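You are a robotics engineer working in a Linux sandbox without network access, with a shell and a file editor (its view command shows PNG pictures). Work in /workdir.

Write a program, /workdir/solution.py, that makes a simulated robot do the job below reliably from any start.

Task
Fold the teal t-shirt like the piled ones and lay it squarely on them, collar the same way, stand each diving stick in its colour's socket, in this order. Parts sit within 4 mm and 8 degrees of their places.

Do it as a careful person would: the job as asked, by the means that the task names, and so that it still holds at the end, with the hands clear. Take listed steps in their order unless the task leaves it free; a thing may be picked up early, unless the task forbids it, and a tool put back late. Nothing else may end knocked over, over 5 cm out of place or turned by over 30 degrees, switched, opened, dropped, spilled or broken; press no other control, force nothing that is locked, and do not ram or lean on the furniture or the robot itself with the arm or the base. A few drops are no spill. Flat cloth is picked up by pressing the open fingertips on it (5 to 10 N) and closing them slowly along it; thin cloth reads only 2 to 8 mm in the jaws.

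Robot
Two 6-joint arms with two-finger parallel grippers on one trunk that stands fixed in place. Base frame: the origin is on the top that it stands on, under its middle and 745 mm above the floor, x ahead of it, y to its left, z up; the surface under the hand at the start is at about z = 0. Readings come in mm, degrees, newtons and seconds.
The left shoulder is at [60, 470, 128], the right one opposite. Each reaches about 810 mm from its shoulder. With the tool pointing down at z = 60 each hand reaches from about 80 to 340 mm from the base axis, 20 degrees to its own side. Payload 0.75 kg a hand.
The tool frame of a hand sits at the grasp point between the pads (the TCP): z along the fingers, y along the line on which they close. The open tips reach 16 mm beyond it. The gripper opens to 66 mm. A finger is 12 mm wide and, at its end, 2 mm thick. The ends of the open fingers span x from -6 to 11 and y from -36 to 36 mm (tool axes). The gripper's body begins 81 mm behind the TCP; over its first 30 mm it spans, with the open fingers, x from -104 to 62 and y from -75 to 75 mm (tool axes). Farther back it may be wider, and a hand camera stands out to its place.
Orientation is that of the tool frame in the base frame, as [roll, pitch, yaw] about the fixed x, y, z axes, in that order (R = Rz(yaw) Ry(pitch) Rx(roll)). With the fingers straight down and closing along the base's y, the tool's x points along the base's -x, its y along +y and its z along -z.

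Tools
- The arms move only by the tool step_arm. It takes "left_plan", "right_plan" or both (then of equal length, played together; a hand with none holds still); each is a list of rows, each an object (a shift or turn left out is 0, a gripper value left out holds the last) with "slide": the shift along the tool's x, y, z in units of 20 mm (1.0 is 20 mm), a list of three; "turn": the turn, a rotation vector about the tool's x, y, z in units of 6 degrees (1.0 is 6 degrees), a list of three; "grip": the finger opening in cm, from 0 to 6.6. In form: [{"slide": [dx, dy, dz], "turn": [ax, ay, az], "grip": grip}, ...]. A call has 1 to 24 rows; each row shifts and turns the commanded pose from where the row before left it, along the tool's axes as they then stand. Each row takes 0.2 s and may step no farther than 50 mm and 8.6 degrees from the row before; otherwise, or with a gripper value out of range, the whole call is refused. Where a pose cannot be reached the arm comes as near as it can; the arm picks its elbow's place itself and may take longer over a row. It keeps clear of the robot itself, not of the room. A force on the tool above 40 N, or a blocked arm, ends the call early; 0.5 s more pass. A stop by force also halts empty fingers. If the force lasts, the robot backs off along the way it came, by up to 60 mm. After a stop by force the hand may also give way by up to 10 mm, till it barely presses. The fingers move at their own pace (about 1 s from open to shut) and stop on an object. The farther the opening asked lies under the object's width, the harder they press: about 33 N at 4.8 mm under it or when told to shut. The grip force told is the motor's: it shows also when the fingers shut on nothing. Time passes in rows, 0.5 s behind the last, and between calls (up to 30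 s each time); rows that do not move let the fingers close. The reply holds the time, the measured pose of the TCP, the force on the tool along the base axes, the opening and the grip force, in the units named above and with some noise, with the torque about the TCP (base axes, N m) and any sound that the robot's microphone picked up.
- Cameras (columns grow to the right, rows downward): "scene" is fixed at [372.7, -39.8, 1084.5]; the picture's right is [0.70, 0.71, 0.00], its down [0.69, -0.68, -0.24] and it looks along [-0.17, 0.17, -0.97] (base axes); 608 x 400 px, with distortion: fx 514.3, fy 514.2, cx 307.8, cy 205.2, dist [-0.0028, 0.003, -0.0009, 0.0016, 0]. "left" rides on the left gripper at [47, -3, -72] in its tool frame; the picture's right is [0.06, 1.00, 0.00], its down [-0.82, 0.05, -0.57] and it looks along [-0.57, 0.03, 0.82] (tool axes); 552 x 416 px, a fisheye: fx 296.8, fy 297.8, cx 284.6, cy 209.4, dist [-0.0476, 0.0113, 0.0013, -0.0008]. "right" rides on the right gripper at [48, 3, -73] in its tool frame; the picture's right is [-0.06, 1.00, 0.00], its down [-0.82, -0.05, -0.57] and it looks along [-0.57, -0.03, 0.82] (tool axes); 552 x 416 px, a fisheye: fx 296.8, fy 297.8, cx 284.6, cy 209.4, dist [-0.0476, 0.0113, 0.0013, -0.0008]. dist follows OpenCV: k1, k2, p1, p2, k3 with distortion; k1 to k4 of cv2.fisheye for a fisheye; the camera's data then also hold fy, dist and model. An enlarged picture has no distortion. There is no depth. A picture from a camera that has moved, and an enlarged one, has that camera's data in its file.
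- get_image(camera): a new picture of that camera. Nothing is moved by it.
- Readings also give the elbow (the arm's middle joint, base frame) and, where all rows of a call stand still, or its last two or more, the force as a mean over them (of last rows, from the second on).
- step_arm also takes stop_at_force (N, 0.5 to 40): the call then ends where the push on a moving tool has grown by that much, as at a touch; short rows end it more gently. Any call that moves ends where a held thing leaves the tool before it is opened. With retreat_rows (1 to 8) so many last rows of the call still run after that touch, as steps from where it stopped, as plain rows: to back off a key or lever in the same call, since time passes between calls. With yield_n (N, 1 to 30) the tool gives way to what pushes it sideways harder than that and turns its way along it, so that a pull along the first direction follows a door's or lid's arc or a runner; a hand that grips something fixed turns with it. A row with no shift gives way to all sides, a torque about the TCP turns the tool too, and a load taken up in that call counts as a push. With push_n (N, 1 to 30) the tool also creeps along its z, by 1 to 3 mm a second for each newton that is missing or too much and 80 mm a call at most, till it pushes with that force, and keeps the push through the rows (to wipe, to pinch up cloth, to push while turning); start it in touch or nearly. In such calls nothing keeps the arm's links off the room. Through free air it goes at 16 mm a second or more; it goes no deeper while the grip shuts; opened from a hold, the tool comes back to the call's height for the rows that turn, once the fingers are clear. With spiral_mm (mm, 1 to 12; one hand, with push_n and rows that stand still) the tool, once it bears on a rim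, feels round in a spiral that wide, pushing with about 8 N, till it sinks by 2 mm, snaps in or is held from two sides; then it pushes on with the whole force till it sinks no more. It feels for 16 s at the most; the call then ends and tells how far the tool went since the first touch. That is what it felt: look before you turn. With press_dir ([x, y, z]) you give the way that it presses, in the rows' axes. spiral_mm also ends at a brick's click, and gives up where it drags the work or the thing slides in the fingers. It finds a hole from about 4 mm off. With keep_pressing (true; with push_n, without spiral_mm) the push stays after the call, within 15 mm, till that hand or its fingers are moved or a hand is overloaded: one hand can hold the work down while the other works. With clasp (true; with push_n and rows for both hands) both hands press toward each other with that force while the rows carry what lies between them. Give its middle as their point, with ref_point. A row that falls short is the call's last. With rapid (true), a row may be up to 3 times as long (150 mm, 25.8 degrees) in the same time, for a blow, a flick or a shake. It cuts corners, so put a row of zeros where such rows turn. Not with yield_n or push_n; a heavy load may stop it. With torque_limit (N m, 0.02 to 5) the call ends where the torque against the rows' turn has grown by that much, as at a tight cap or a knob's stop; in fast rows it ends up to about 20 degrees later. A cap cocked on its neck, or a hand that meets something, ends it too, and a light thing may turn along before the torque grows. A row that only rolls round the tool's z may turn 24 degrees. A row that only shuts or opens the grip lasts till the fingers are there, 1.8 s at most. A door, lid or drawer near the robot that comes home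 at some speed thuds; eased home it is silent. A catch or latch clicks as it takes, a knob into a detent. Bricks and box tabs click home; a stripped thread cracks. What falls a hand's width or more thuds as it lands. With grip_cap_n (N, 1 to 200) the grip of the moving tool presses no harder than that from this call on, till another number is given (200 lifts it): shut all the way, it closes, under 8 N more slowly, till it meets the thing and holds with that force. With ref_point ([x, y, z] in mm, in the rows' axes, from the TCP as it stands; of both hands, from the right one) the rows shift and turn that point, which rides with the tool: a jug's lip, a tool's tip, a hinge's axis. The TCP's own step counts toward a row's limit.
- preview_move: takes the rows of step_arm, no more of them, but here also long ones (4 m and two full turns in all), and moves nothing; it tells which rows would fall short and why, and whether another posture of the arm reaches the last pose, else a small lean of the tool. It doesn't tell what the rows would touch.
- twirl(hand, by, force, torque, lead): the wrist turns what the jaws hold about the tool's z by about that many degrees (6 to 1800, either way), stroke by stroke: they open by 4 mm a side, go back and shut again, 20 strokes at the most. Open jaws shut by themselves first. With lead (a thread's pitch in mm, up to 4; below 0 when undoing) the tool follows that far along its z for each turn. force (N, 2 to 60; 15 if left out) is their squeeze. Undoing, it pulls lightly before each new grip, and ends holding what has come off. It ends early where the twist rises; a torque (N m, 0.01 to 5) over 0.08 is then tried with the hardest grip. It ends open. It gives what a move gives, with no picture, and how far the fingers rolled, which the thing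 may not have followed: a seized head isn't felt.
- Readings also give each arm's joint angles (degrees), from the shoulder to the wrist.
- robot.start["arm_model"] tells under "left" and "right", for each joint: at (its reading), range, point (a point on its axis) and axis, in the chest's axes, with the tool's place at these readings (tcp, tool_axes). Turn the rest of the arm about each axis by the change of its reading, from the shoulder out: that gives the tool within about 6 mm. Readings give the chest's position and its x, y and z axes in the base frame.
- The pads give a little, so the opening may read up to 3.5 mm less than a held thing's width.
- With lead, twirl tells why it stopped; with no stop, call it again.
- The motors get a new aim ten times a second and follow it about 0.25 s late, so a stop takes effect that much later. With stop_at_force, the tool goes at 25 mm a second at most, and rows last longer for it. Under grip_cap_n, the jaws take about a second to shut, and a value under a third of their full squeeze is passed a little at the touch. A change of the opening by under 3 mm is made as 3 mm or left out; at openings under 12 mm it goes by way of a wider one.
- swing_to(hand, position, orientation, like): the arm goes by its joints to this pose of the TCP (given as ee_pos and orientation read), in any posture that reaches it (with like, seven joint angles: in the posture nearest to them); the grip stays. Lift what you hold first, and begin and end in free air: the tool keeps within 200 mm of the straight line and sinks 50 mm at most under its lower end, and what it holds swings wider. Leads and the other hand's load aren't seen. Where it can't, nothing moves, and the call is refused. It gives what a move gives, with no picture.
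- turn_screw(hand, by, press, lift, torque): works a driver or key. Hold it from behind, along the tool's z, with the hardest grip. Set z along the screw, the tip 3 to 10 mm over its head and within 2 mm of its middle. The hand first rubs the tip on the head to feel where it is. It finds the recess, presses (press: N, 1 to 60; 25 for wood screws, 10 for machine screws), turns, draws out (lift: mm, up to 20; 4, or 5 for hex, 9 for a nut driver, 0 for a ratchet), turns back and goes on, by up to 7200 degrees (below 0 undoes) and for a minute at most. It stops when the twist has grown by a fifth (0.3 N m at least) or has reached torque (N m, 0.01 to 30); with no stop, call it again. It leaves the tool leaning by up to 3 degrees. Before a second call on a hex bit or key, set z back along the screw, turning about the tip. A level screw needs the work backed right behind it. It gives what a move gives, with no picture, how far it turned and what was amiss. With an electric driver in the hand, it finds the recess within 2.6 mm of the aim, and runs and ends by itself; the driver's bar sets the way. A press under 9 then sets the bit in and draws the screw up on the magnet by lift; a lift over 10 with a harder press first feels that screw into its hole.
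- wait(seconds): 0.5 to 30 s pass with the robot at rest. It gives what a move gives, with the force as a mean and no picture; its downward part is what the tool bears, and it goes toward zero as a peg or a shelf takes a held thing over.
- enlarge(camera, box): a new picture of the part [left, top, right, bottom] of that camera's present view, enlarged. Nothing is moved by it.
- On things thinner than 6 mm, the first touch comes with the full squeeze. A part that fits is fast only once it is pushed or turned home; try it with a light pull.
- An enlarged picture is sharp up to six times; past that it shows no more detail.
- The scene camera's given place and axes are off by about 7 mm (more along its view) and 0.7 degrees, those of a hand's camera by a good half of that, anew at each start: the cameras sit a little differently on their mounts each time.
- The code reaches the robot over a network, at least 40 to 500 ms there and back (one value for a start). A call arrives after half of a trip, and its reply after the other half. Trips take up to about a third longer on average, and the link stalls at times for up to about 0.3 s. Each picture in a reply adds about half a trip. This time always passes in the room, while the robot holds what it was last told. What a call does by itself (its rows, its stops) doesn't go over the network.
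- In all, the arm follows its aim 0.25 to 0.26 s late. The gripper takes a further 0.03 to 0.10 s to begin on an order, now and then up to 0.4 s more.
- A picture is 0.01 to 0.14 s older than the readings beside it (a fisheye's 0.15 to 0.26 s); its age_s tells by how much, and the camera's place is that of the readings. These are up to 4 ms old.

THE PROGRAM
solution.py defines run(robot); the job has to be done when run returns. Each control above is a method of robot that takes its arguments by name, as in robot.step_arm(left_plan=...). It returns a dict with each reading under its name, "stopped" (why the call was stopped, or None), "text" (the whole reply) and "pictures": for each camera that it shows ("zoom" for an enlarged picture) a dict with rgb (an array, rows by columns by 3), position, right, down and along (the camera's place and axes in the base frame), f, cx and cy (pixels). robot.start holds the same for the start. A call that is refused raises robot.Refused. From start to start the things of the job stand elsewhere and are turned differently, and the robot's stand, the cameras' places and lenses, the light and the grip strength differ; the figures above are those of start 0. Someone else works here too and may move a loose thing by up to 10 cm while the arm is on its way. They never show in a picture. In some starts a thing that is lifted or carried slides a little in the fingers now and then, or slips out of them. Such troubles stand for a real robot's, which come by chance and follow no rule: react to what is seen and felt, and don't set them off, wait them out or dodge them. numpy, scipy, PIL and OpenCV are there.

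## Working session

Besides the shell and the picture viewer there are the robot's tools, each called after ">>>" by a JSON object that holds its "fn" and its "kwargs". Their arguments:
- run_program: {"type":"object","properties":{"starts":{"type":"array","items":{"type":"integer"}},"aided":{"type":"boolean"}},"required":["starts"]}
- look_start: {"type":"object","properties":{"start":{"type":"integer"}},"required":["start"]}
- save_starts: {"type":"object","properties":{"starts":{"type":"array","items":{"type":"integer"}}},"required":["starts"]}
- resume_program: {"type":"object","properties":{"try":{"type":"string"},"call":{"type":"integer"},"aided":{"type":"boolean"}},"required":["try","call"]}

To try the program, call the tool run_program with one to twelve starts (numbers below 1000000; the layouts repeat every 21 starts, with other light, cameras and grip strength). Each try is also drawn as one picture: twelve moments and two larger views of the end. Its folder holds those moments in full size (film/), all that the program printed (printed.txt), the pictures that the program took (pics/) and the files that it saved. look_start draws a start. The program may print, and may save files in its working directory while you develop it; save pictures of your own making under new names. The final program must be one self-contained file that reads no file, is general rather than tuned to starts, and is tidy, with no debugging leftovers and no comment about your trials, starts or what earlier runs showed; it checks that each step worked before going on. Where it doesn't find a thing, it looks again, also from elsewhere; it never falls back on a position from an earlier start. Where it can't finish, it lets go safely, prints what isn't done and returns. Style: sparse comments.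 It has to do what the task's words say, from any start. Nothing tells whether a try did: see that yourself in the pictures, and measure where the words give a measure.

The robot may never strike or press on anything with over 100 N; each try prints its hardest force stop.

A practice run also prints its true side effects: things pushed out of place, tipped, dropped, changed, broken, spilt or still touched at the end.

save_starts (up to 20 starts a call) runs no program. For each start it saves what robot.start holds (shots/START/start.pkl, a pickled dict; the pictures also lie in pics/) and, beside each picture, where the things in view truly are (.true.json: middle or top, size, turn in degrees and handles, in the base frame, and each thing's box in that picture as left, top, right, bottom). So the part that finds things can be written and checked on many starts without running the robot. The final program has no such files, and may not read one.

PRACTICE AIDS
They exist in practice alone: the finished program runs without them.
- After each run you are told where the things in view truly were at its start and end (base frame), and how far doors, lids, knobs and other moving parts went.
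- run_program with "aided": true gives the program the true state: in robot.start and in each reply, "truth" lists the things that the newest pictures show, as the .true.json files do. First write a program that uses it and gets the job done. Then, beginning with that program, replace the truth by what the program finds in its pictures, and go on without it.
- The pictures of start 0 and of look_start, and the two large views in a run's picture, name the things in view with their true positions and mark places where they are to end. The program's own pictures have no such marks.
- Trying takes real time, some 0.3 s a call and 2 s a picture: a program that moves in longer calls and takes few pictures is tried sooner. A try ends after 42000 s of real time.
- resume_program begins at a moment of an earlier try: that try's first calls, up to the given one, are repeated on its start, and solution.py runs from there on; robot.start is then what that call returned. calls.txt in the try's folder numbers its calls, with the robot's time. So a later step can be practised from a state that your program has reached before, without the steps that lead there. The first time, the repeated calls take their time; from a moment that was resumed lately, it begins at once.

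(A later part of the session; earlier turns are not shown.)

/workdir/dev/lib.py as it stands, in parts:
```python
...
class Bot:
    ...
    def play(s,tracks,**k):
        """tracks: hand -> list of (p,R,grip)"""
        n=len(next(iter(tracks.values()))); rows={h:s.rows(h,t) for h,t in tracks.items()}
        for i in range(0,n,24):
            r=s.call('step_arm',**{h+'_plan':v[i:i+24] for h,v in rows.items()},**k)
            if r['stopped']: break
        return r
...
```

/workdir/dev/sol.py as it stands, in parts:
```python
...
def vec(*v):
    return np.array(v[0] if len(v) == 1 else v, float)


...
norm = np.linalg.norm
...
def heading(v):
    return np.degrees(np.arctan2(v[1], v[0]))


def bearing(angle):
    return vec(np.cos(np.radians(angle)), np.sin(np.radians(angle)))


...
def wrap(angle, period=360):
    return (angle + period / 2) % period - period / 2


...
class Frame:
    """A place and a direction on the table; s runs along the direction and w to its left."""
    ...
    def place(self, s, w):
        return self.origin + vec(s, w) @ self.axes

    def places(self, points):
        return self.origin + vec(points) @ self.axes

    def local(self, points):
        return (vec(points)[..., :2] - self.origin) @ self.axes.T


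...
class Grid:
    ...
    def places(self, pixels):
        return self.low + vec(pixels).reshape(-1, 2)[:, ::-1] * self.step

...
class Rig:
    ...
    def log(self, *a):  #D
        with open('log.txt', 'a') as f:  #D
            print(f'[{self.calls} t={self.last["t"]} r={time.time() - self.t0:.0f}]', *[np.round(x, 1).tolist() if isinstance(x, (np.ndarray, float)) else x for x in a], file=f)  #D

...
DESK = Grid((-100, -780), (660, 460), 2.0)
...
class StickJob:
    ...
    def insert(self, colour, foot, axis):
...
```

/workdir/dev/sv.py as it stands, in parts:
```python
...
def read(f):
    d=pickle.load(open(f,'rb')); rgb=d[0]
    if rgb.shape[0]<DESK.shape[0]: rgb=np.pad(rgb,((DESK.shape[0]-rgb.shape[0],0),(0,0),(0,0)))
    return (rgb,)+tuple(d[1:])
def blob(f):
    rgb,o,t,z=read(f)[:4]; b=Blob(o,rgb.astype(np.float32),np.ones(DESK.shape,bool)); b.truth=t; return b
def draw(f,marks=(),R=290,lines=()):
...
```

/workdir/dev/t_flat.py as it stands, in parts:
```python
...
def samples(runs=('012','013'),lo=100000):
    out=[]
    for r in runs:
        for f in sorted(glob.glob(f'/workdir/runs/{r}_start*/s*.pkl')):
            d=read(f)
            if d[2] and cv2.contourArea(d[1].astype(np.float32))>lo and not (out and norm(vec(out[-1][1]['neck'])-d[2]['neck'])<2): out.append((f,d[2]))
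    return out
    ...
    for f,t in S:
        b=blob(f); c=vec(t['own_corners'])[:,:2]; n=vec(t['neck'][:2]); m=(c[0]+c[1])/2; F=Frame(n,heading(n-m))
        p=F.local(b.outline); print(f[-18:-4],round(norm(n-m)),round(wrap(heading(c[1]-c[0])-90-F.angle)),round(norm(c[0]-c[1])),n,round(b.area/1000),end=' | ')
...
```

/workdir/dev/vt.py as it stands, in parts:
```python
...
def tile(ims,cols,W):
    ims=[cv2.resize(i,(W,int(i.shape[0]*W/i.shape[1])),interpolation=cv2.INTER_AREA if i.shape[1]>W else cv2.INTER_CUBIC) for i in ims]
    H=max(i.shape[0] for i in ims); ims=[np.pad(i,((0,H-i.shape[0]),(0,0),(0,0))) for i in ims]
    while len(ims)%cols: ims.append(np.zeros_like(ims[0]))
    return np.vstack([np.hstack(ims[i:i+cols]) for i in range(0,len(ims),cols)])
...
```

View /tmp/a.png

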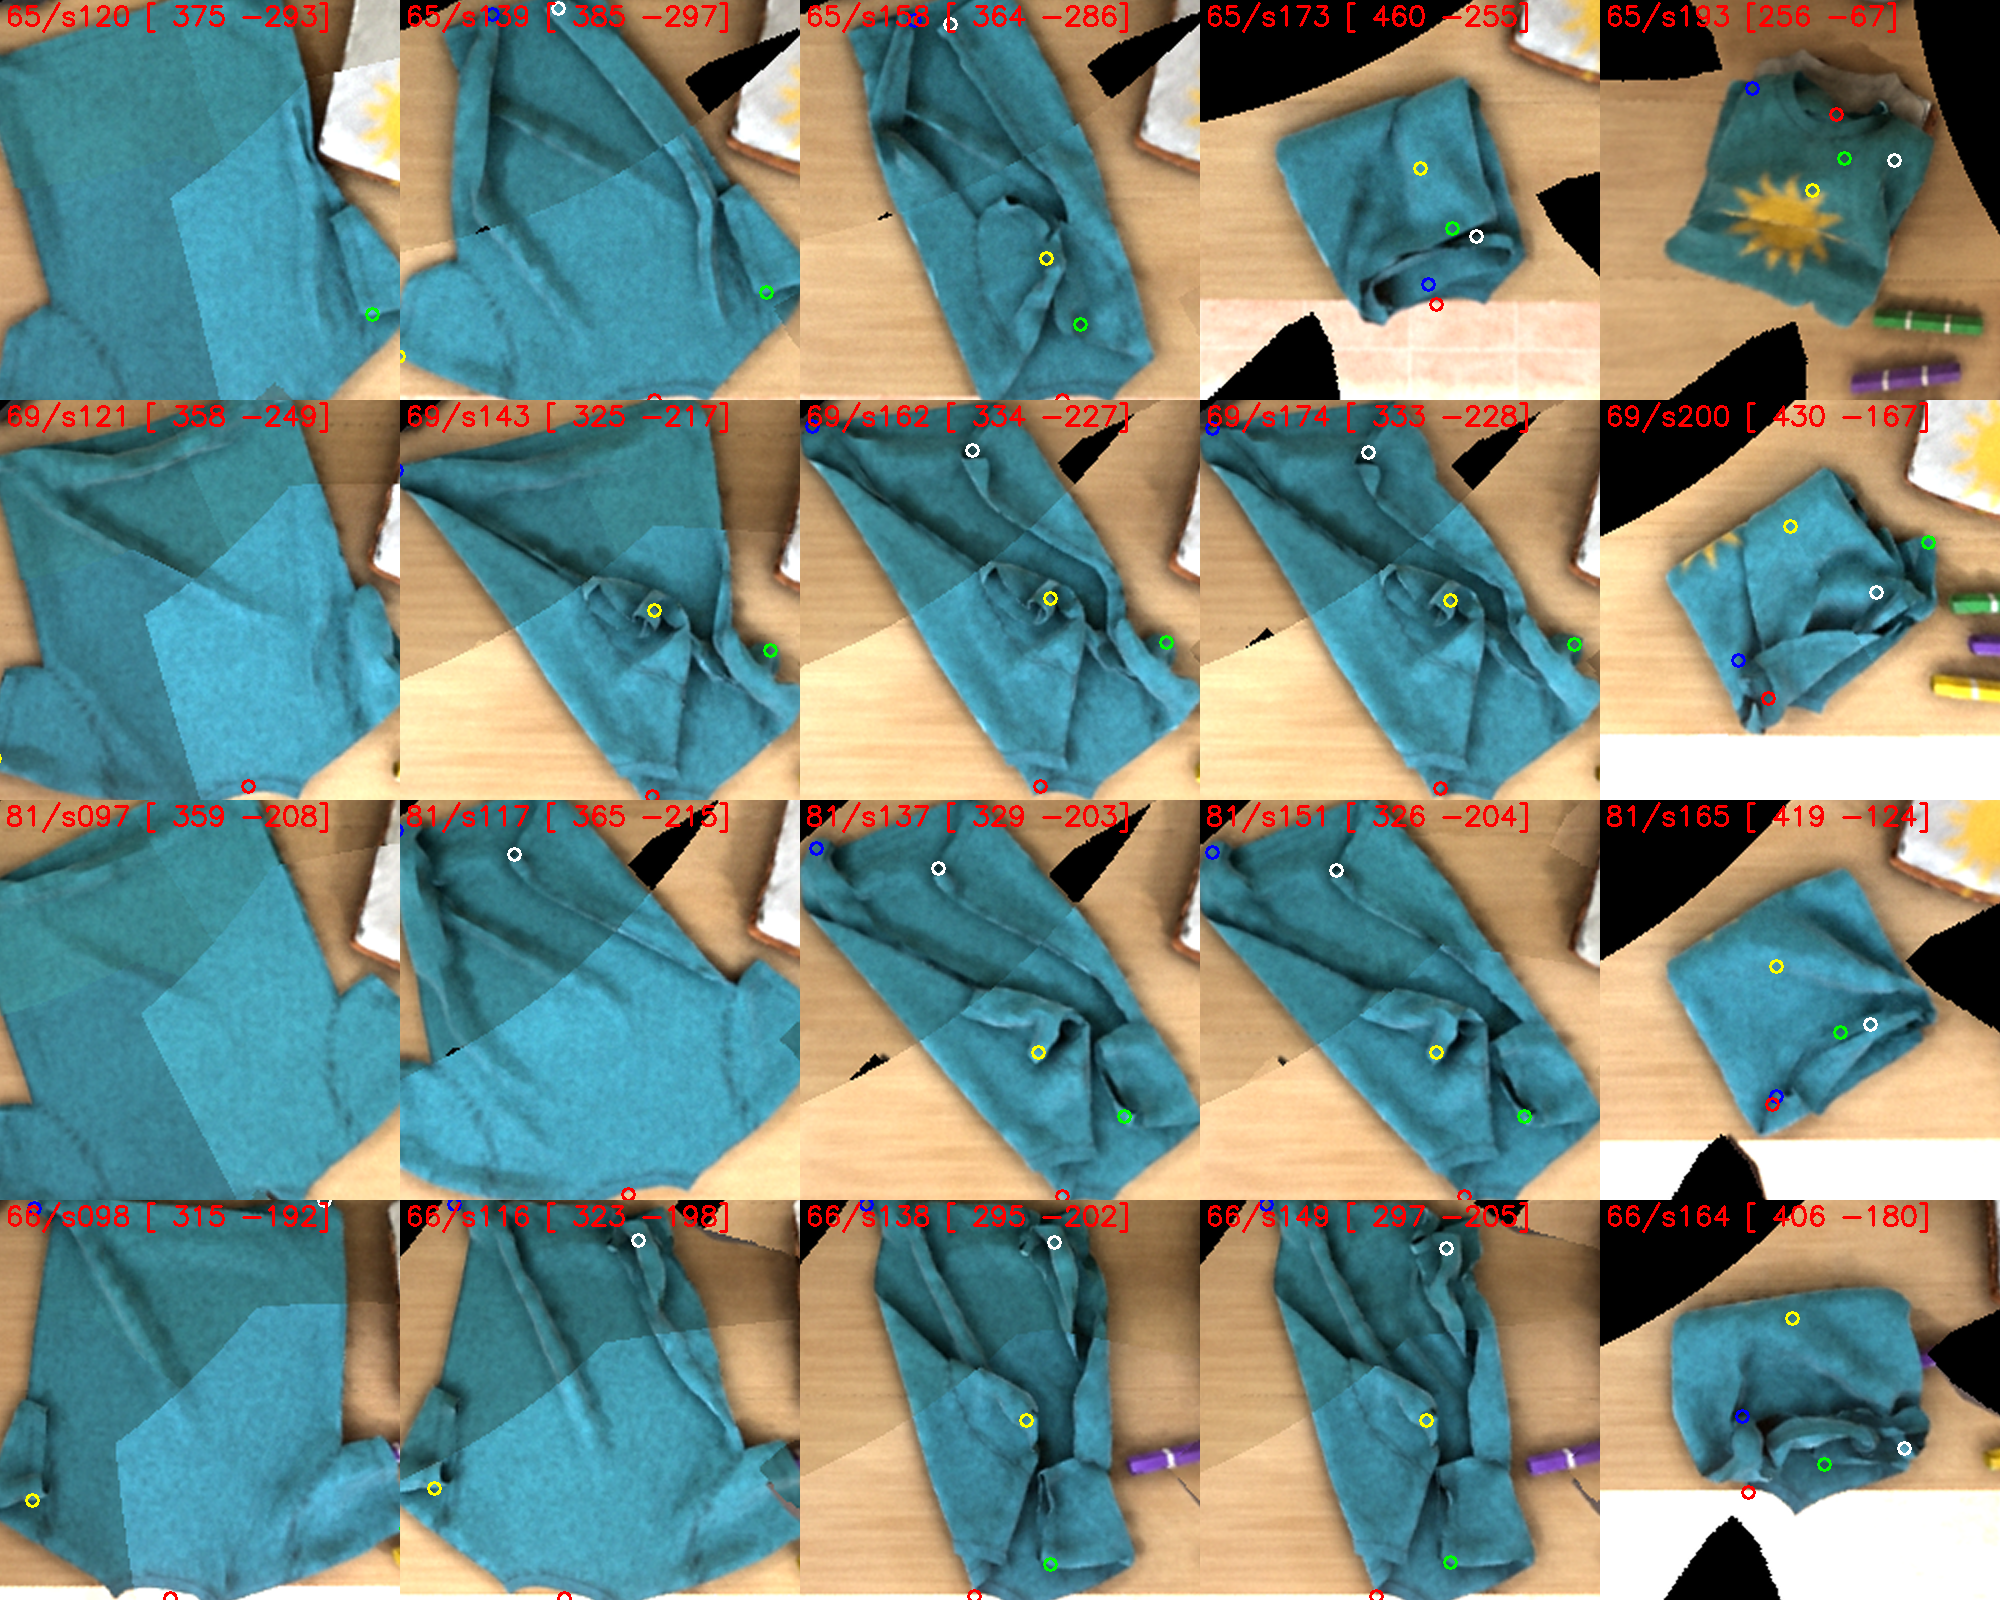

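```bash
cd /workdir/dev; cat t_foot.py; cat x_probe.py | head -60; head -c 3500 ../runs/014_start15/log.txt
```

```text
import pickle,re,sys
sys.path.insert(0,'/workdir/dev')
from sol import *
r=pickle.load(open('/workdir/runs/014_start15/probe.pkl','rb'))+pickle.load(open('/workdir/runs/014_start20/probe.pkl','rb'))
S=vec(60,-470); B=[];F=[]
for p,f,out,a in r:
    t=a['text']
    if 'every' in t: F.append((p,f)); continue
    m=re.search(r"\(row (\d+): the arm would meet the robot's body; short by ([\d.]+) mm",t)
    if not m or int(m[1])<3: print('other',t[:160]); continue
    B.append((p+out*(120-8*(int(m[1])-2)+float(m[2])),f))
P,Fr=(vec(x) for x in zip(*B)); P0,F0=(vec(x) for x in zip(*F))
if __name__=='__main__':
    h=hull_of(P,Fr); d=norm(h[...,:2]-S,axis=-1); i=d.argmin(1)
    rows=sorted((round(heading((Fr[k].T@at(S-P[k,:2],0))[:2])),round(np.degrees(np.arcsin(-Fr[k][2,2]))),round(norm(P[k,:2]-S)),round(d[k,i[k]]),round(h[k,i[k],2])) for k in range(len(P)))
    print(len(B),len(F)); print([x for x in rows if x[1]>=89]); print(np.percentile(d.min(1),[0,5,25,50,75,95,100]).round())
    print(np.percentile(norm(hull_of(P0,F0)[...,:2]-S,axis=-1).min(1),[0,5,25]).round())
    for k in (0,60,90,110,140,200):
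        d=norm((P-Fr[:,:,2]*k)[:,:2]-S,axis=1); d0=norm((P0-F0[:,:,2]*k)[:,:2]-S,axis=1); print(k,np.percentile(d,[0,5,25,50,75,95,100]).round(),np.percentile(d0,[0,5,25]).round())
    dip=np.degrees(np.arcsin(-Fr[:,2,2])); d=norm((P-Fr[:,:,2]*100)[:,:2]-S,axis=1); rel=[round(wrap(heading(Fr[k][:2,2])-heading(P[k,:2]-S))) for k in range(len(P))]
    print(sorted((round(dip[k]),rel[k],round(d[k]),round(norm(P[k,:2]-S))) for k in range(len(P)) if dip[k]<65))


def run(robot):
    rig = Rig(robot); res = []; rng = np.random.default_rng(int(os.getcwd().split('start')[-1]))
    rig.move(left=park(rig, 'left')); arm = rig.arms['right']
    rig.move(right=(vec(330, -430, 220), aim(8, 90), 30))
    here = rig.read_pose('right')
    def rows_to(a, poses):
        out = []
        for b in poses:
            out.append(row(a[1].T @ (b[0] - a[0]), turn_between(a[1], b[1]))); a = b
        return out
    t0 = time.time()
    for i in range(260):
        ang = rng.uniform(-10, 50); r = rng.uniform(115, 215)
        tips = at(arm.shoulder[:2] + bearing(ang) * r, 2)
        frame = aim(rng.uniform(-180, 180), rng.choice([55, 62, 70, 80, 90, 90]))
        p, frame = by_tips(tips, frame)
        if not arm.comfortable(p[None], frame[None])[1][0]: continue
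        out = at(bearing(ang), 0)
        poses = [(p + out * 130 + UP * 120, frame)] + [(p + out * d, frame) for d in range(120, -1, -8)]
        try: a = robot.preview_move(right_plan=rows_to(here, poses))
        except robot.Refused as e: a = {'text': 'REF ' + str(e)}
        res.append((p, frame, out, {k: v for k, v in a.items() if k != 'pictures'}))
        if time.time() - t0 > 240: break
    pickle.dump(res, open('probe.pkl', 'wb')); rig.log('probed', len(res))
    # elbow trap and way out
    left = rig.arms['left']; q = lambda: rig.joints('left')
    rig.move(left=(vec(420, 200, 200), aim(left.toward((420, 200)), 90))); rig.log(q())
    p, f = rig.read_pose('left'); out = at(bearing(left.toward(p)), 0)
    rig.step({'left': [row(f.T @ out * 25)] * 8}); rig.log('out', q(), rig.last['text'][:500])
    p, f = rig.read_pose('left'); rig.step({'left': [row(f.T @ out * -25)] * 6}); rig.log('back', q(), rig.last['text'][:500])
    goal = vec(350, 250, 280), aim(-40, 90); like = np.insert(left.inverse(goal), 2, 0)
    from scipy.spatial.transform import Rotation
    try:
        rig.last = robot.swing_to(hand='left', position=goal[0].tolist(), orientation=Rotation.from_matrix(goal[1]).as_euler('xyz', degrees=True).tolist(), like=like.tolist())
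        rig.log('swing', q(), like, list(rig.last), rig.last['text'][:500])
    except robot.Refused as e: rig.log('refused', e)
[2 t=4.9 r=101] probed 180
[3 t=31.2 r=107] [37.1, 18.0, 71.6, -0.8, 91.3, 0.3]
[4 t=33.0 r=111] out [37.0, 49.9, 16.4, -0.8, 115.0, -0.2] t: 33.0
left_ee_pos: [491.0, 147.9, 196.6]
left_orientation: [179.3, -1.3, 143.1]
left_contact_force: [-9.5, 8.2, -3.0]
left_wrist_torque: [-0.18, -0.2, 0.02]
left_width: 66.1
left_grasp_force: 0.0
left_joint angles: [37.0, 49.9, 0.0, 16.4, -0.8, 115.0, -0.2]
left_elbow: [273.9, 309.0, 276.0]
left hand out of reach, approached as far as the arm can: row 4 (row 4: joint 3 at its end (1 is at the shoulder); short by 10.0 mm and 0.0 degrees)
right_ee_pos: [329.4, -430.7, 215.2]
right_orientation: [
[5 t=34.9 r=115] back [36.9, 7.7, 87.3, -0.8, 86.5, 0.0] t: 34.9
left_ee_pos: [375.5, 235.9, 191.9]
left_orientation: [179.2, -1.4, 143.0]
left_contact_force: [11.0, -9.6, 3.6]
left_wrist_torque: [0.15, 0.17, 0.03]
left_width: 66.1
left_grasp_force: 0.1
left_joint angles: [36.9, 7.7, 0.0, 87.3, -0.8, 86.5, 0.0]
left_elbow: [139.0, 410.1, 417.0]
right_ee_pos: [329.4, -430.6, 215.3]
right_orientation: [179.2, -0.4, -172.1]
right_contact_force: [2.3, 0.4, 0.6]
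right_wrist_torque: [-0.07, 0.05, -0.03]
right_width: 29.9
right_grasp_force: 0.0
right_joint a
[5 t=36.0 r=118] swing [37.0, 3.1, 79.0, 0.0, 99.9, -2.8] [37.2, 1.7, 0.0, 78.0, 0.0, 100.3, -2.8] ['stopped', 'text', 't', 'left_ee_pos', 'left_orientation', 'left_contact_force', 'left_wrist_torque', 'left_width', 'left_grasp_force', 'left_joint angles', 'left_elbow', 'right_ee_pos', 'right_orientation', 'right_contact_force', 'right_wrist_torque', 'right_width', 'right_grasp_force', 'right_joint angles', 'right_elbow', 'chest position', 'chest axes', 'pictures'] t: 36.0
left_ee_pos: [352.2, 249.8, 265.9]
left_orientation: [-179.9, -2.0, 140.2]
left_contact_force: [0.3, -1.2, -6.7]
left_wrist_torque: [-0.01, -0.28, 0.04]
left_width: 66.1
left_grasp_force: 0.0
left_joint angles: [37.0, 3.1, 0.0, 79.0, 0.0, 99.9, -2.8]
left_elbow: [120.0, 423.9, 424.0]
right_ee_pos: [329.4, -430.6, 215.3]
right_orientation: [179.2, -0.4, -172.1]
right_contact_force: [2.1, 0.8, -0.3]
right_wrist_torque: [-0.09, 0.05, -0.02]
right_width: 29.9
right_grasp_force: 0.1
right_joi
```

```bash
cd /workdir/dev; cat > t_tpl.py <<'EOF'
import sys,glob,re; sys.path.insert(0,'/workdir/dev')
from t_flat import *
NECK=[(0, 20, 35, 48, 150), (-16, -14, -9, 0, -48)]
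def fit(shirt, expected, play, span, edge=np.inf):
    w = np.r_[np.arange(2, 62, 4), np.arange(66, span, 8)]
    w = np.r_[w, -w]
    template = np.c_[np.interp(np.abs(w), *NECK), w]
    shifts = np.mgrid[-play[0]:play[0] + 1:2, -play[1]:play[1] + 1:2].reshape(2, -1).T
    origins, options = expected.places(shifts), []
    for angle in expected.angle + np.arange(-play[2], play[2] + 1, 1.5):
        points = origins[:, None] + template @ Frame((0, 0), angle).axes
        beyond = points[..., 0] > edge
        uv = ((np.minimum(points, (edge, np.inf)) - DESK.low) / DESK.step)[..., ::-1].astype(np.float32)
        depth = cv2.remap(shirt.depths, uv, None, cv2.INTER_LINEAR)
        cost = np.minimum(np.where(beyond, 2 + np.maximum(-depth, 0), np.abs(depth)), 10).mean(1)
        options.append((cost.min(), Frame(origins[cost.argmin()], angle)))
    return min(options, key=lambda o: o[0])
def edge_of(f):
    L=open(os.path.dirname(f)+'/log.txt').read(); m=re.search(r'edge ([\d.]+) \[',L); return float(m.group(1)) if m else 562
if __name__=='__main__':
    im=np.full((500,1400,3),255,np.uint8); ims=[]
    for f,t in samples():
        b=blob(f); c=vec(t['own_corners'])[:,:2]; n=vec(t['neck'][:2]); 
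        m=(c[0]+c[1])/2; sq=heading(c[1]-c[0])-90
        t0=time.time(); cost,F=fit(b,Frame(m+bearing(sq)*410,sq),(50,90,18),150,edge_of(f))
        print(f[-22:-4],'cost %.1f'%cost,'neck',F.local(n).round(),'ang-axis %.0f sq-axis %.0f len %.0f'%(wrap(F.angle-heading(F.origin-m)),wrap(sq-heading(F.origin-m)),norm(F.origin-m)),round(b.area/1000),'%.2f'%(time.time()-t0))
        if '013' in f:
          for s,w in F.local(b.outline): cv2.circle(im,(int(700+w*4),int(100-s*4)),1,(200,60,0) if F.place(s,w)[0]<edge_of(f)-5 else (0,0,255),-1)
    w=np.arange(-150,151); cv2.polylines(im,[np.c_[700+w*4,100-4*np.interp(abs(w),*NECK)].astype(np.int32)],False,(0,200,0),2)
    for g in range(-100,21,20): cv2.line(im,(0,100-g*4),(1399,100-g*4),(200,200,200)); cv2.putText(im,str(g),(2,98-g*4),0,.5,(0,0,0))
    for g in range(-160,161,20): cv2.line(im,(700+g*4,0),(700+g*4,499),(200,200,200)); cv2.putText(im,str(g),(702+g*4,495),0,.5,(0,0,0))
    cv2.imwrite('/tmp/a.png',im)
EOF
python t_tpl.py
```

```text
s/012_start47/s098 cost 5.3 neck [-39. 115.] ang-axis -9 sq-axis -1 len 372 111 0.36
s/012_start49/s101 cost 2.8 neck [-11. -22.] ang-axis -0 sq-axis 13 len 398 122 0.31
s/012_start53/s097 cost 4.0 neck [-14.  -4.] ang-axis -5 sq-axis -0 len 404 125 0.35
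s/012_start57/s090 cost 2.1 neck [-12.  -5.] ang-axis 0 sq-axis -4 len 415 134 0.30
s/012_start59/s087 cost 3.5 neck [-19.  91.] ang-axis -4 sq-axis -4 len 393 123 0.36
s/012_start59/s114 cost 5.1 neck [-50. 142.] ang-axis -9 sq-axis 5 len 373 116 0.36
s/013_start64/s100 cost 1.8 neck [ -7. -14.] ang-axis -4 sq-axis -7 len 416 134 0.34
s/013_start65/s098 cost 2.4 neck [-4. 17.] ang-axis -3 sq-axis -1 len 422 134 0.31
s/013_start65/s120 cost 2.2 neck [-5.  7.] ang-axis -1 sq-axis -1 len 426 136 0.33
s/013_start65/s139 cost 2.1 neck [-12.   1.] ang-axis 1 sq-axis -12 len 424 113 0.32
s/013_start66/s098 cost 2.3 neck [-2. -2.] ang-axis -5 sq-axis 3 len 396 127 0.32
s/013_start66/s116 cost 2.7 neck [-6.  6.] ang-axis -16 sq-axis -13 len 380 113 0.34
s/013_start69/s099 cost 2.9 neck [-20.   5.] ang-axis -5 sq-axis -1 len 412 134 0.33
s/013_start69/s121 cost 2.6 neck [-19.   7.] ang-axis -5 sq-axis -2 len 406 130 0.28
s/013_start72/s100 cost 2.4 neck [-11.  13.] ang-axis -1 sq-axis -4 len 419 128 0.31
s/013_start72/s121 cost 2.6 neck [-13.   4.] ang-axis -3 sq-axis -1 len 404 123 0.30
s/013_start72/s142 cost 3.2 neck [-16.   5.] ang-axis -3 sq-axis 10 len 408 104 0.33
s/013_start73/s100 cost 2.2 neck [-16.  -1.] ang-axis -1 sq-axis -1 len 430 134 0.33
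s/013_start73/s124 cost 2.4 neck [-14.   1.] ang-axis -3 sq-axis -1 len 432 138 0.34
s/013_start75/s102 cost 2.6 neck [-12.   0.] ang-axis -1 sq-axis -6 len 422 134 0.29
s/013_start75/s126 cost 2.1 neck [-8.  6.] ang-axis -3 sq-axis -2 len 422 136 0.32
s/013_start75/s225 cost 2.5 neck [-12.   5.] ang-axis 0 sq-axis -4 len 417 134 0.28
s/013_start79/s101 cost 3.9 neck [-14.  -2.] ang-axis -4 sq-axis -3 len 406 126 0.31
s/013_start81/s097 cost 2.2 neck [-11.  -2.] ang-axis -2 sq-axis 4 len 423 142 0.31
s/013_start81/s117 cost 6.8 neck [-94. 128.] ang-axis -32 sq-axis -14 len 371 125 0.34
```

View /tmp/a.png

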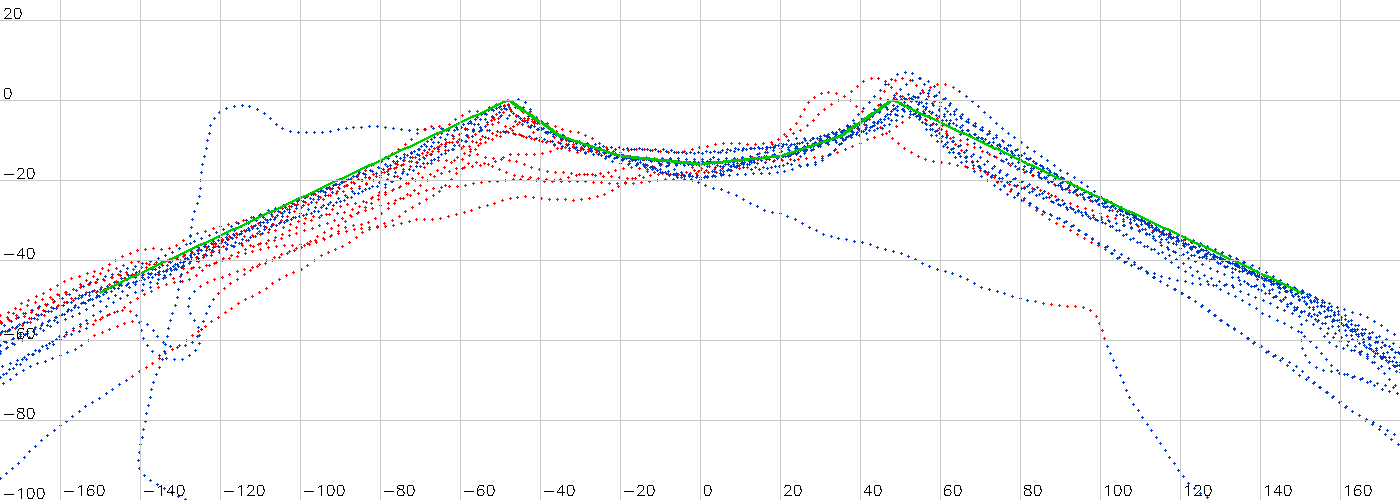

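```bash
cd /workdir/dev; cat > t_tpl2.py <<'EOF'
import t_tpl; from t_tpl import *
t_tpl.NECK[:]=[(0, 20, 35, 49, 60, 150), (-17, -15, -9, 0, -9, -53)]
ims=[]
for f,t in samples(('013',)):
    b=blob(f); c=vec(t['own_corners'])[:,:2]; n=vec(t['neck'][:2]); m=(c[0]+c[1])/2; sq=heading(c[1]-c[0])-90
    cost,F=fit(b,Frame(m+bearing(sq)*410,sq),(50,80,15),150,edge_of(f))
    print(f[-12:-4],'cost %.1f'%cost,'neck',F.local(n).round(),'ang-axis %.0f sq-axis %.0f len %.0f'%(wrap(F.angle-heading(F.origin-m)),wrap(sq-heading(F.origin-m)),norm(F.origin-m)),round(b.area/1000))
    w=np.arange(-150,151,2); ims.append(draw(f,lines=[F.places(np.c_[np.interp(abs(w),*NECK),w]),vec([F.origin,m])],R=300))
cv2.imwrite('/tmp/a.png',tile(ims[:15],5,400))
EOF
python t_tpl2.py
```

```text
t64/s100 cost 1.8 neck [-12. -21.] ang-axis -4 sq-axis -8 len 421 134
t65/s098 cost 2.3 neck [-8.  9.] ang-axis -2 sq-axis -2 len 426 134
t65/s120 cost 2.1 neck [-5.  5.] ang-axis -3 sq-axis -1 len 426 136
t65/s139 cost 2.7 neck [-11.  10.] ang-axis -3 sq-axis -11 len 422 113
t66/s098 cost 1.9 neck [-6. -2.] ang-axis -5 sq-axis 3 len 400 127
t66/s116 cost 2.6 neck [-6. 12.] ang-axis -14 sq-axis -12 len 379 113
t69/s099 cost 2.0 neck [-20.   3.] ang-axis -4 sq-axis -1 len 412 134
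t69/s121 cost 1.9 neck [-21.   7.] ang-axis -3 sq-axis -2 len 408 130
t72/s100 cost 2.2 neck [-14.  13.] ang-axis -3 sq-axis -4 len 421 128
t72/s121 cost 1.8 neck [-15.   6.] ang-axis -2 sq-axis -1 len 406 123
t72/s142 cost 2.5 neck [-17.   7.] ang-axis -2 sq-axis 10 len 409 104
t73/s100 cost 2.8 neck [-18.  -1.] ang-axis -3 sq-axis -1 len 432 134
t73/s124 cost 2.9 neck [-19.  89.] ang-axis 0 sq-axis 11 len 428 138
t75/s102 cost 2.2 neck [-13.  -2.] ang-axis -3 sq-axis -6 len 422 134
t75/s126 cost 2.1 neck [-10.   2.] ang-axis -4 sq-axis -2 len 424 136
t75/s225 cost 2.3 neck [-13.   2.] ang-axis -2 sq-axis -5 len 417 134
t79/s101 cost 3.2 neck [-16.  -0.] ang-axis -4 sq-axis -2 len 408 126
t81/s097 cost 2.5 neck [-13.  -6.] ang-axis -2 sq-axis 3 len 425 142
t81/s117 cost 7.1 neck [-89. 140.] ang-axis -28 sq-axis -13 len 369 125
```

View /tmp/a.png

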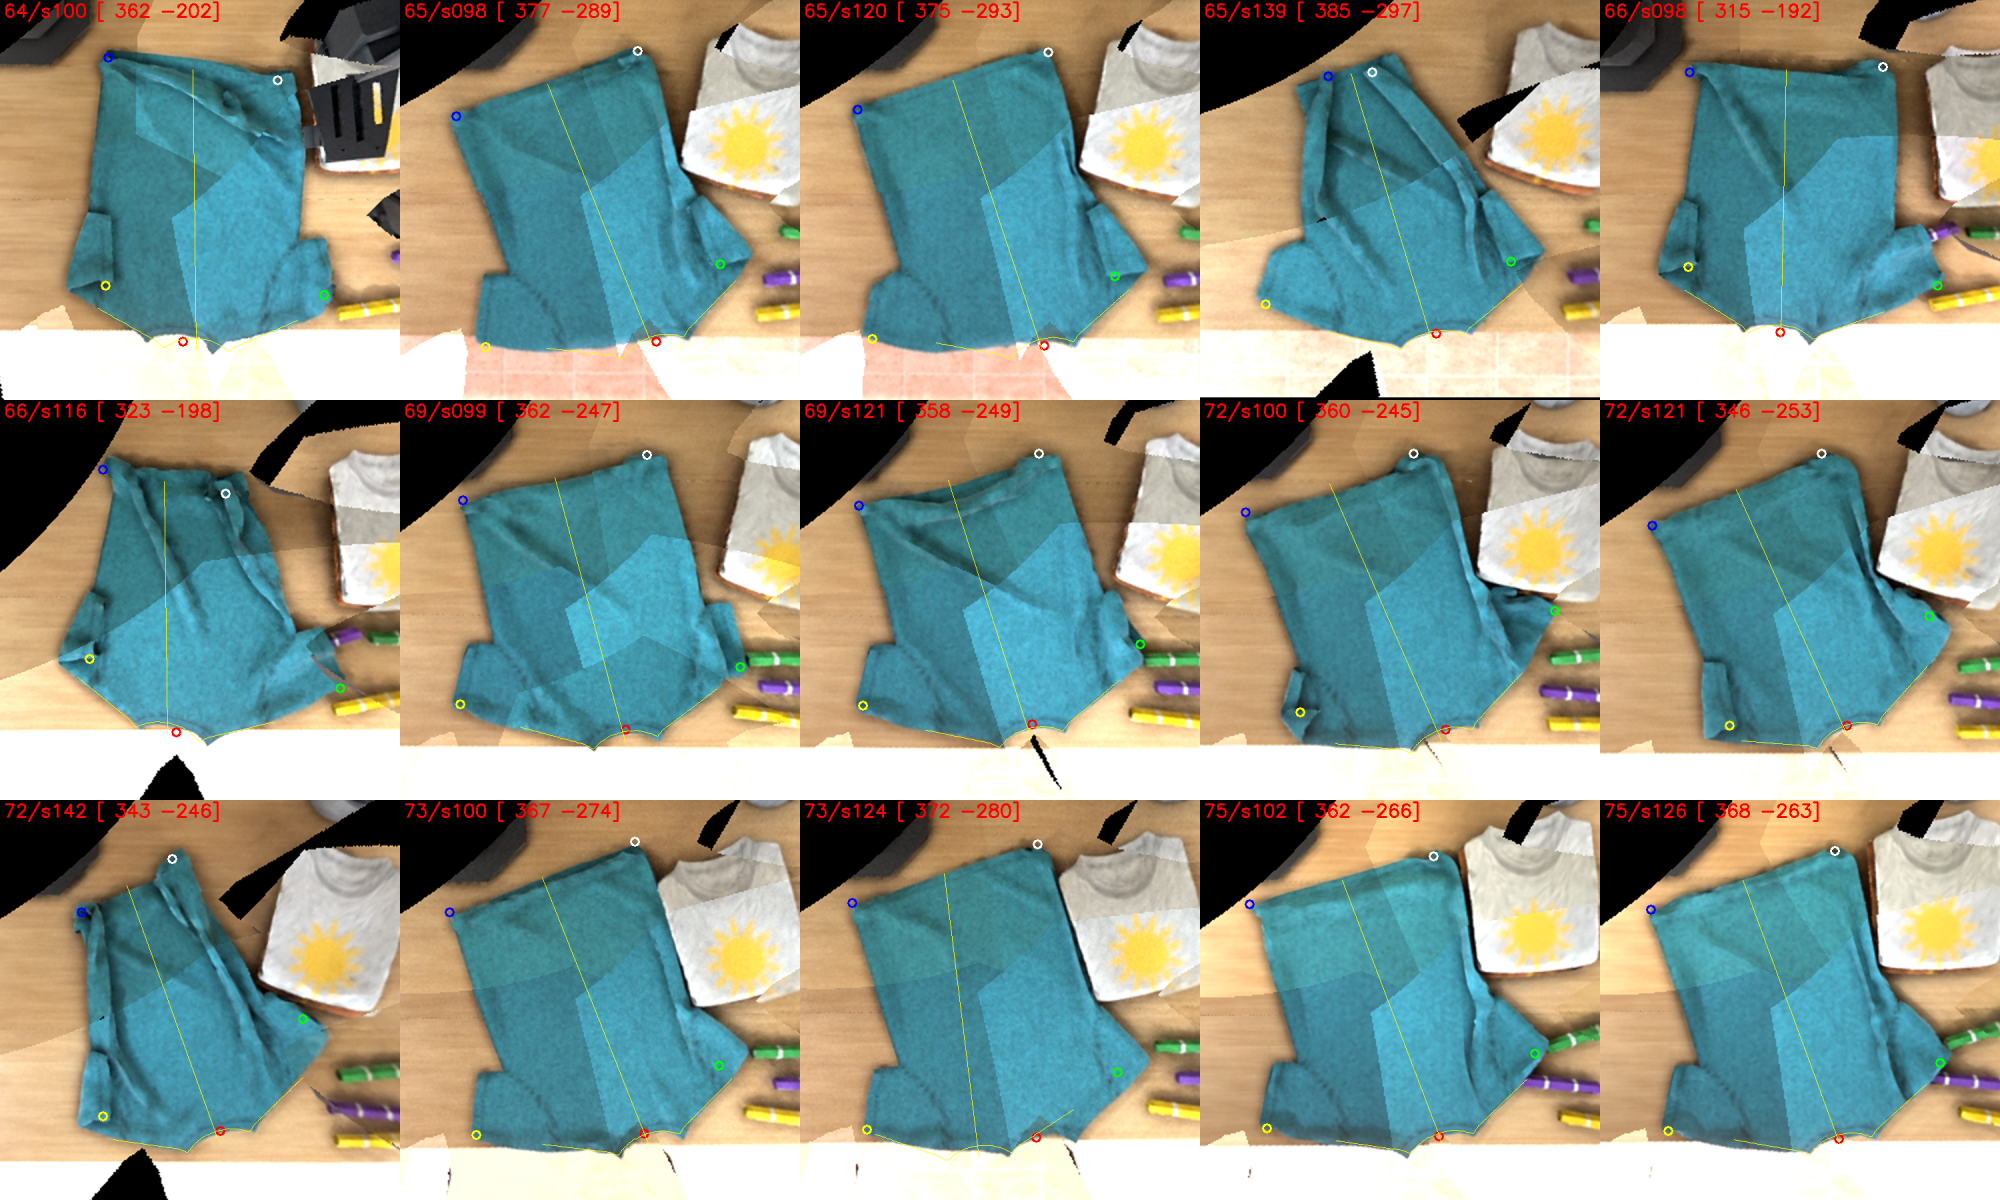

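```bash
cd /workdir/dev; cat > t_tpl3.py <<'EOF'
from t_tpl import *
NECK=[(0, 20, 35, 49, 60, 150), (-17, -15, -9, 0, -9, -53)]
def fit(shirt, expected, play, span, edge=np.inf, k=0.5, cap=8):
    w = np.r_[np.arange(2, 62, 4), np.arange(66, span, 8)]
    w = np.r_[w, -w]
    template = np.c_[np.interp(np.abs(w), *NECK), w]
    shifts = np.mgrid[-play[0]:play[0] + 1:2, -play[1]:play[1] + 1:2].reshape(2, -1).T
    origins, options = expected.places(shifts), []
    for angle in expected.angle + np.arange(-play[2], play[2] + 1, 1.5):
        points = origins[:, None] + template @ Frame((0, 0), angle).axes
        points[..., 0] -= np.maximum(points[..., 0] - edge - 5, 0) * k
        depth = cv2.remap(shirt.depths, ((points - DESK.low) / DESK.step)[..., ::-1].astype(np.float32), None, cv2.INTER_LINEAR)
        cost = np.minimum(np.abs(depth), cap).mean(1) + norm(shifts / play[:2], axis=1) ** 2 / 2
        options.append((cost.min(), Frame(origins[cost.argmin()], angle)))
    return min(options, key=lambda o: o[0])
for f,t in samples():
    b=blob(f); c=vec(t['own_corners'])[:,:2]; n=vec(t['neck'][:2]); m=(c[0]+c[1])/2; sq=heading(c[1]-c[0])-90; print(f[-12:-4],end=' ')
    for k in (0,0.4,0.7):
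        cost,F=fit(b,Frame(m+bearing(sq)*410,sq),(50,90,15),150,edge_of(f),k)
        print('| %.1f'%cost,F.local(n).round().astype(int),'%.0f'%(wrap(F.angle-heading(F.origin-m))),end=' ')
    print()
EOF
python t_tpl3.py
```

```text
t47/s098 | 5.0 [-44 114] -10 | 5.0 [-44 114] -10 | 5.0 [-44 114] -10 
t49/s101 | 4.1 [ -28 -104] 1 | 3.9 [-28 -88] 3 | 3.8 [-39 -83] 9 
t53/s097 | 3.1 [-18  -5] -5 | 3.1 [-18  -5] -5 | 3.1 [-18  -5] -5 
t57/s090 | 2.4 [-10 -10] -3 | 2.5 [-10  -8] -3 | 2.4 [-12  -9] -2 
t59/s087 | 4.1 [-27 111] -4 | 3.9 [-30 119] -4 | 3.8 [-30 123] -3 
t59/s114 | 5.0 [-34 123] -5 | 4.9 [-34 123] -5 | 4.9 [-34 123] -5 
t64/s100 | 2.7 [-6  4] -5 | 2.8 [-8  6] -6 | 3.1 [-8  8] -6 
t65/s098 | 4.2 [-6 11] -3 | 3.8 [-6 11] -3 | 3.4 [ 3 45] 9 
t65/s120 | 4.2 [-5  5] -3 | 4.0 [-5  5] -3 | 3.6 [ 6 59] 9 
t65/s139 | 3.3 [-10   6] -4 | 2.8 [-11  11] -5 | 3.0 [-10   4] -3 
t66/s098 | 2.0 [-5  6] -5 | 2.4 [-5  6] -5 | 2.6 [-5  4] -6 
t66/s116 | 2.9 [-6  7] -13 | 3.0 [-6  7] -13 | 3.1 [-6  7] -13 
t69/s099 | 2.0 [-20   3] -4 | 2.0 [-20   3] -4 | 2.0 [-20   3] -4 
t69/s121 | 1.9 [-21   7] -3 | 1.9 [-21   7] -3 | 1.9 [-21   7] -3 
t72/s100 | 2.4 [-12   9] -3 | 2.4 [-12   9] -3 | 2.4 [-12   9] -3 
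t72/s121 | 1.8 [-15   6] -2 | 1.8 [-15   6] -2 | 1.8 [-15   6] -2 
t72/s142 | 2.9 [-17   7] -2 | 2.9 [-17   7] -2 | 2.9 [-17   7] -2 
t73/s100 | 2.8 [-16  -1] -3 | 2.8 [-16  -1] -3 | 2.8 [-16  -1] -3 
t73/s124 | 3.3 [-14  -2] -5 | 3.4 [-14   0] 1 | 3.6 [-14   5] 5 
t75/s102 | 2.4 [-12  -1] -4 | 2.3 [-13  -2] -3 | 2.3 [-13  -2] -3 
t75/s126 | 2.5 [-10   2] -4 | 2.3 [-12   2] -2 | 2.9 [-12   2] -2 
t75/s225 | 2.9 [-11  -2] -2 | 2.8 [-11  -2] -2 | 2.7 [-11  -2] -2 
t79/s101 | 3.2 [-16   0] -4 | 3.2 [-16   0] -4 | 3.2 [-16   0] -4 
t81/s097 | 2.5 [-13  -3] -2 | 2.5 [-13  -6] -2 | 2.5 [-13  -6] -2 
t81/s117 | 5.9 [-189  124] -24 | 7.1 [-54 149] -15 | 7.1 [-54 149] -15 
```

```bash
cd /workdir/runs; for d in 012_start* 013_start*; do grep -H "STOP\|UPSET\|TROUBLE" $d/log.txt | cut -c1-250 | head -6; done | sed 's/\/log.txt//' | cut -c1-235
```

```text
012_start42:[77 t=138.6 r=2169] STOP l:[263, -4, 159] F[6, -14, 2] w40.0 g0.1 r:[293, -174, 177] F[-4, -8, -6] w40.0 g0.1 stopped in row 9 (left hand): the force on the tool passed its limit at 40 N (the readings are from after the sto
012_start45:[84 t=190.5 r=2924] STOP l:[295, -135, 129] F[8, -20, 4] w40.0 g0.1 r:[296, -224, 125] F[-3, -4, -7] w40.0 g0.0 stopped in row 14 (left hand): the force on the tool passed its limit at 47 N (the readings are from after the 
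012_start46:[26 t=47.1 r=125] STOP r:[47, -37, 157] F[0, -4, -1] w66.0 g0.0 stopped in row 3 (right hand): the force on the tool passed its limit at 49 N (the readings are from after the stop) (hand on the robot's body); the commanded 
012_start46:[28 t=48.8 r=130] STOP r:[39, -35, 151] F[-1, -3, 0] w66.0 g0.0 stopped in row 3 (right hand): the force on the tool passed its limit at 50 N (the readings are from after the stop) (hand on the robot's body); the commanded 
012_start47:[24 t=41.2 r=109] STOP r:[41, -41, 163] F[1, -12, -1] w65.9 g0.1 stopped in row 4 (right hand): the force on the tool passed its limit at 69 N (the readings are from after the stop) (hand on the robot's body); the commanded
012_start47:[26 t=43.0 r=116] STOP r:[34, -36, 157] F[0, -13, -1] w65.8 g0.0 stopped in row 3 (right hand): the force on the tool passed its limit at 65 N (the readings are from after the stop) (hand on the robot's body); the commanded
012_start47:[28 t=44.6 r=122] STOP r:[36, -24, 164] F[1, 2, 4] w65.8 g0.2 stopped in row 4 (right hand): the arm was blocked (hand on the robot's body); the commanded pose is now the measured one
012_start49:[30 t=47.3 r=129] STOP r:[45, -28, 167] F[-1, 0, 5] w65.9 g0.1 stopped in row 5 (right hand): the force on the tool passed its limit at 70 N (the readings are from after the stop) (hand on the robot's body); the commanded p
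012_start54:[84 t=184.2 r=3042] STOP l:[286, -165, 122] F[5, -12, 1] w40.0 g0.0 r:[303, -239, 115] F[0, -2, -4] w39.8 g0.1 stopped in row 13 (left hand): the force on the tool passed its limit at 40 N (the readings are from after the s
012_start55:[72 t=145.3 r=1819] STOP l:[181, -72, 122] F[4, -19, 4] w40.0 g0.0 r:[198, -272, 136] F[-3, -7, -5] w40.0 g0.2 stopped in row 10 (right hand): the force on the tool passed its limit at 46 N (the readings are from after the 
012_start59:[167 t=400.8 r=5591] STOP r:[313, -206, 12] F[-3, -2, 1] w13.3 g8.1 stopped in row 6 (right hand): the held thing left the tool; the commanded pose is now the measured one
012_start59:[169 t=408.9 r=5759] STOP l:[303, 202, 291] F[-4, 7, -7] w1.8 g33.2 r:[166, 268, 302] F[4, 12, -4] w15.3 g0.0 stopped in row 22 (right hand): the arm was blocked (hand on the other arm); the commanded pose is now the measur
012_start62:[70 t=142.1 r=2269] STOP l:[242, -183, 72] F[-2, 7, -2] w40.0 g0.1 r:[279, -267, 77] F[-1, -1, -2] w40.0 g0.1 stopped in row 14 (left hand): the force on the tool passed its limit at 40 N (the readings are from after the st
013_start64:[89 t=181.0 r=2248] STOP l:[239, -71, 80] F[-6, 14, -8] w3.1 g6.8 stopped in row 3 (left hand): the arm was blocked; the commanded pose is now the measured one
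013_start64:[124 t=230.7 r=2426] UPSET the fingers did not take the cloth
013_start64:[157 t=278.8 r=2553] UPSET the fingers did not take the cloth
013_start64:[159 t=282.0 r=2560] STOP r:[181, -300, 174] F[4, 5, 4] w66.0 g0.1 stopped in row 4 (right hand): the force on the tool passed its limit at 41 N (the readings are from after the stop) (hand on the other arm); the commanded 
013_start64:[161 t=284.2 r=2568] STOP r:[270, -228, 225] F[3, 5, 5] w66.0 g0.4 stopped in row 5 (left hand): the force on the tool passed its limit at 61 N (the readings are from after the stop) (hand on the other arm); the commanded p
013_start64:[188 t=322.1 r=2670] UPSET the fingers did not take the cloth
013_start69:[232 t=401.5 r=5130] STOP l:[405, 300, 142] F[-3, 0, 0] w0.0 g26.0 stopped in row 4 (left hand): the held thing left the tool; the commanded pose is now the measured one
013_start73:[187 t=371.9 r=4511] UPSET the fingers did not take the cloth
013_start73:[187 t=371.9 r=4511] TROUBLE dev time
013_start75:[142 t=260.8 r=3049] UPSET the fingers did not take the cloth
013_start75:[168 t=299.8 r=3156] UPSET the fingers did not take the cloth
013_start75:[194 t=335.3 r=3254] UPSET the fingers did not take the cloth
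013_start75:[241 t=414.8 r=3917] UPSET the fingers did not take the cloth
013_start75:[251 t=429.0 r=3962] TROUBLE the t-shirt is not folded onto the pile
013_start77:[102 t=174.3 r=2286] UPSET the shirt slipped out of the fingers
013_start77:[201 t=351.9 r=5261] TROUBLE dev time
013_start79:[420 t=711.7 r=6085] TROUBLE not standing in their sockets: the purple stick
013_start80:[91 t=193.7 r=2507] STOP l:[327, -40, 303] F[-7, 10, -8] w0.0 g25.7 r:[324, -286, 328] F[1, -1, 0] w1.9 g32.8 stopped in row 18 (left hand): the held thing left the tool; the commanded pose is now the measured one
013_start80:[98 t=211.5 r=2837] UPSET the shirt slipped out of the fingers
013_start80:[197 t=422.2 r=5948] TROUBLE dev time
013_start82:[103 t=185.5 r=2837] UPSET the fingers did not take the cloth
013_start82:[138 t=240.5 r=4207] UPSET the fingers did not take the cloth
013_start82:[173 t=295.6 r=5391] UPSET the fingers did not take the cloth
013_start82:[173 t=295.6 r=5391] TROUBLE dev time
```

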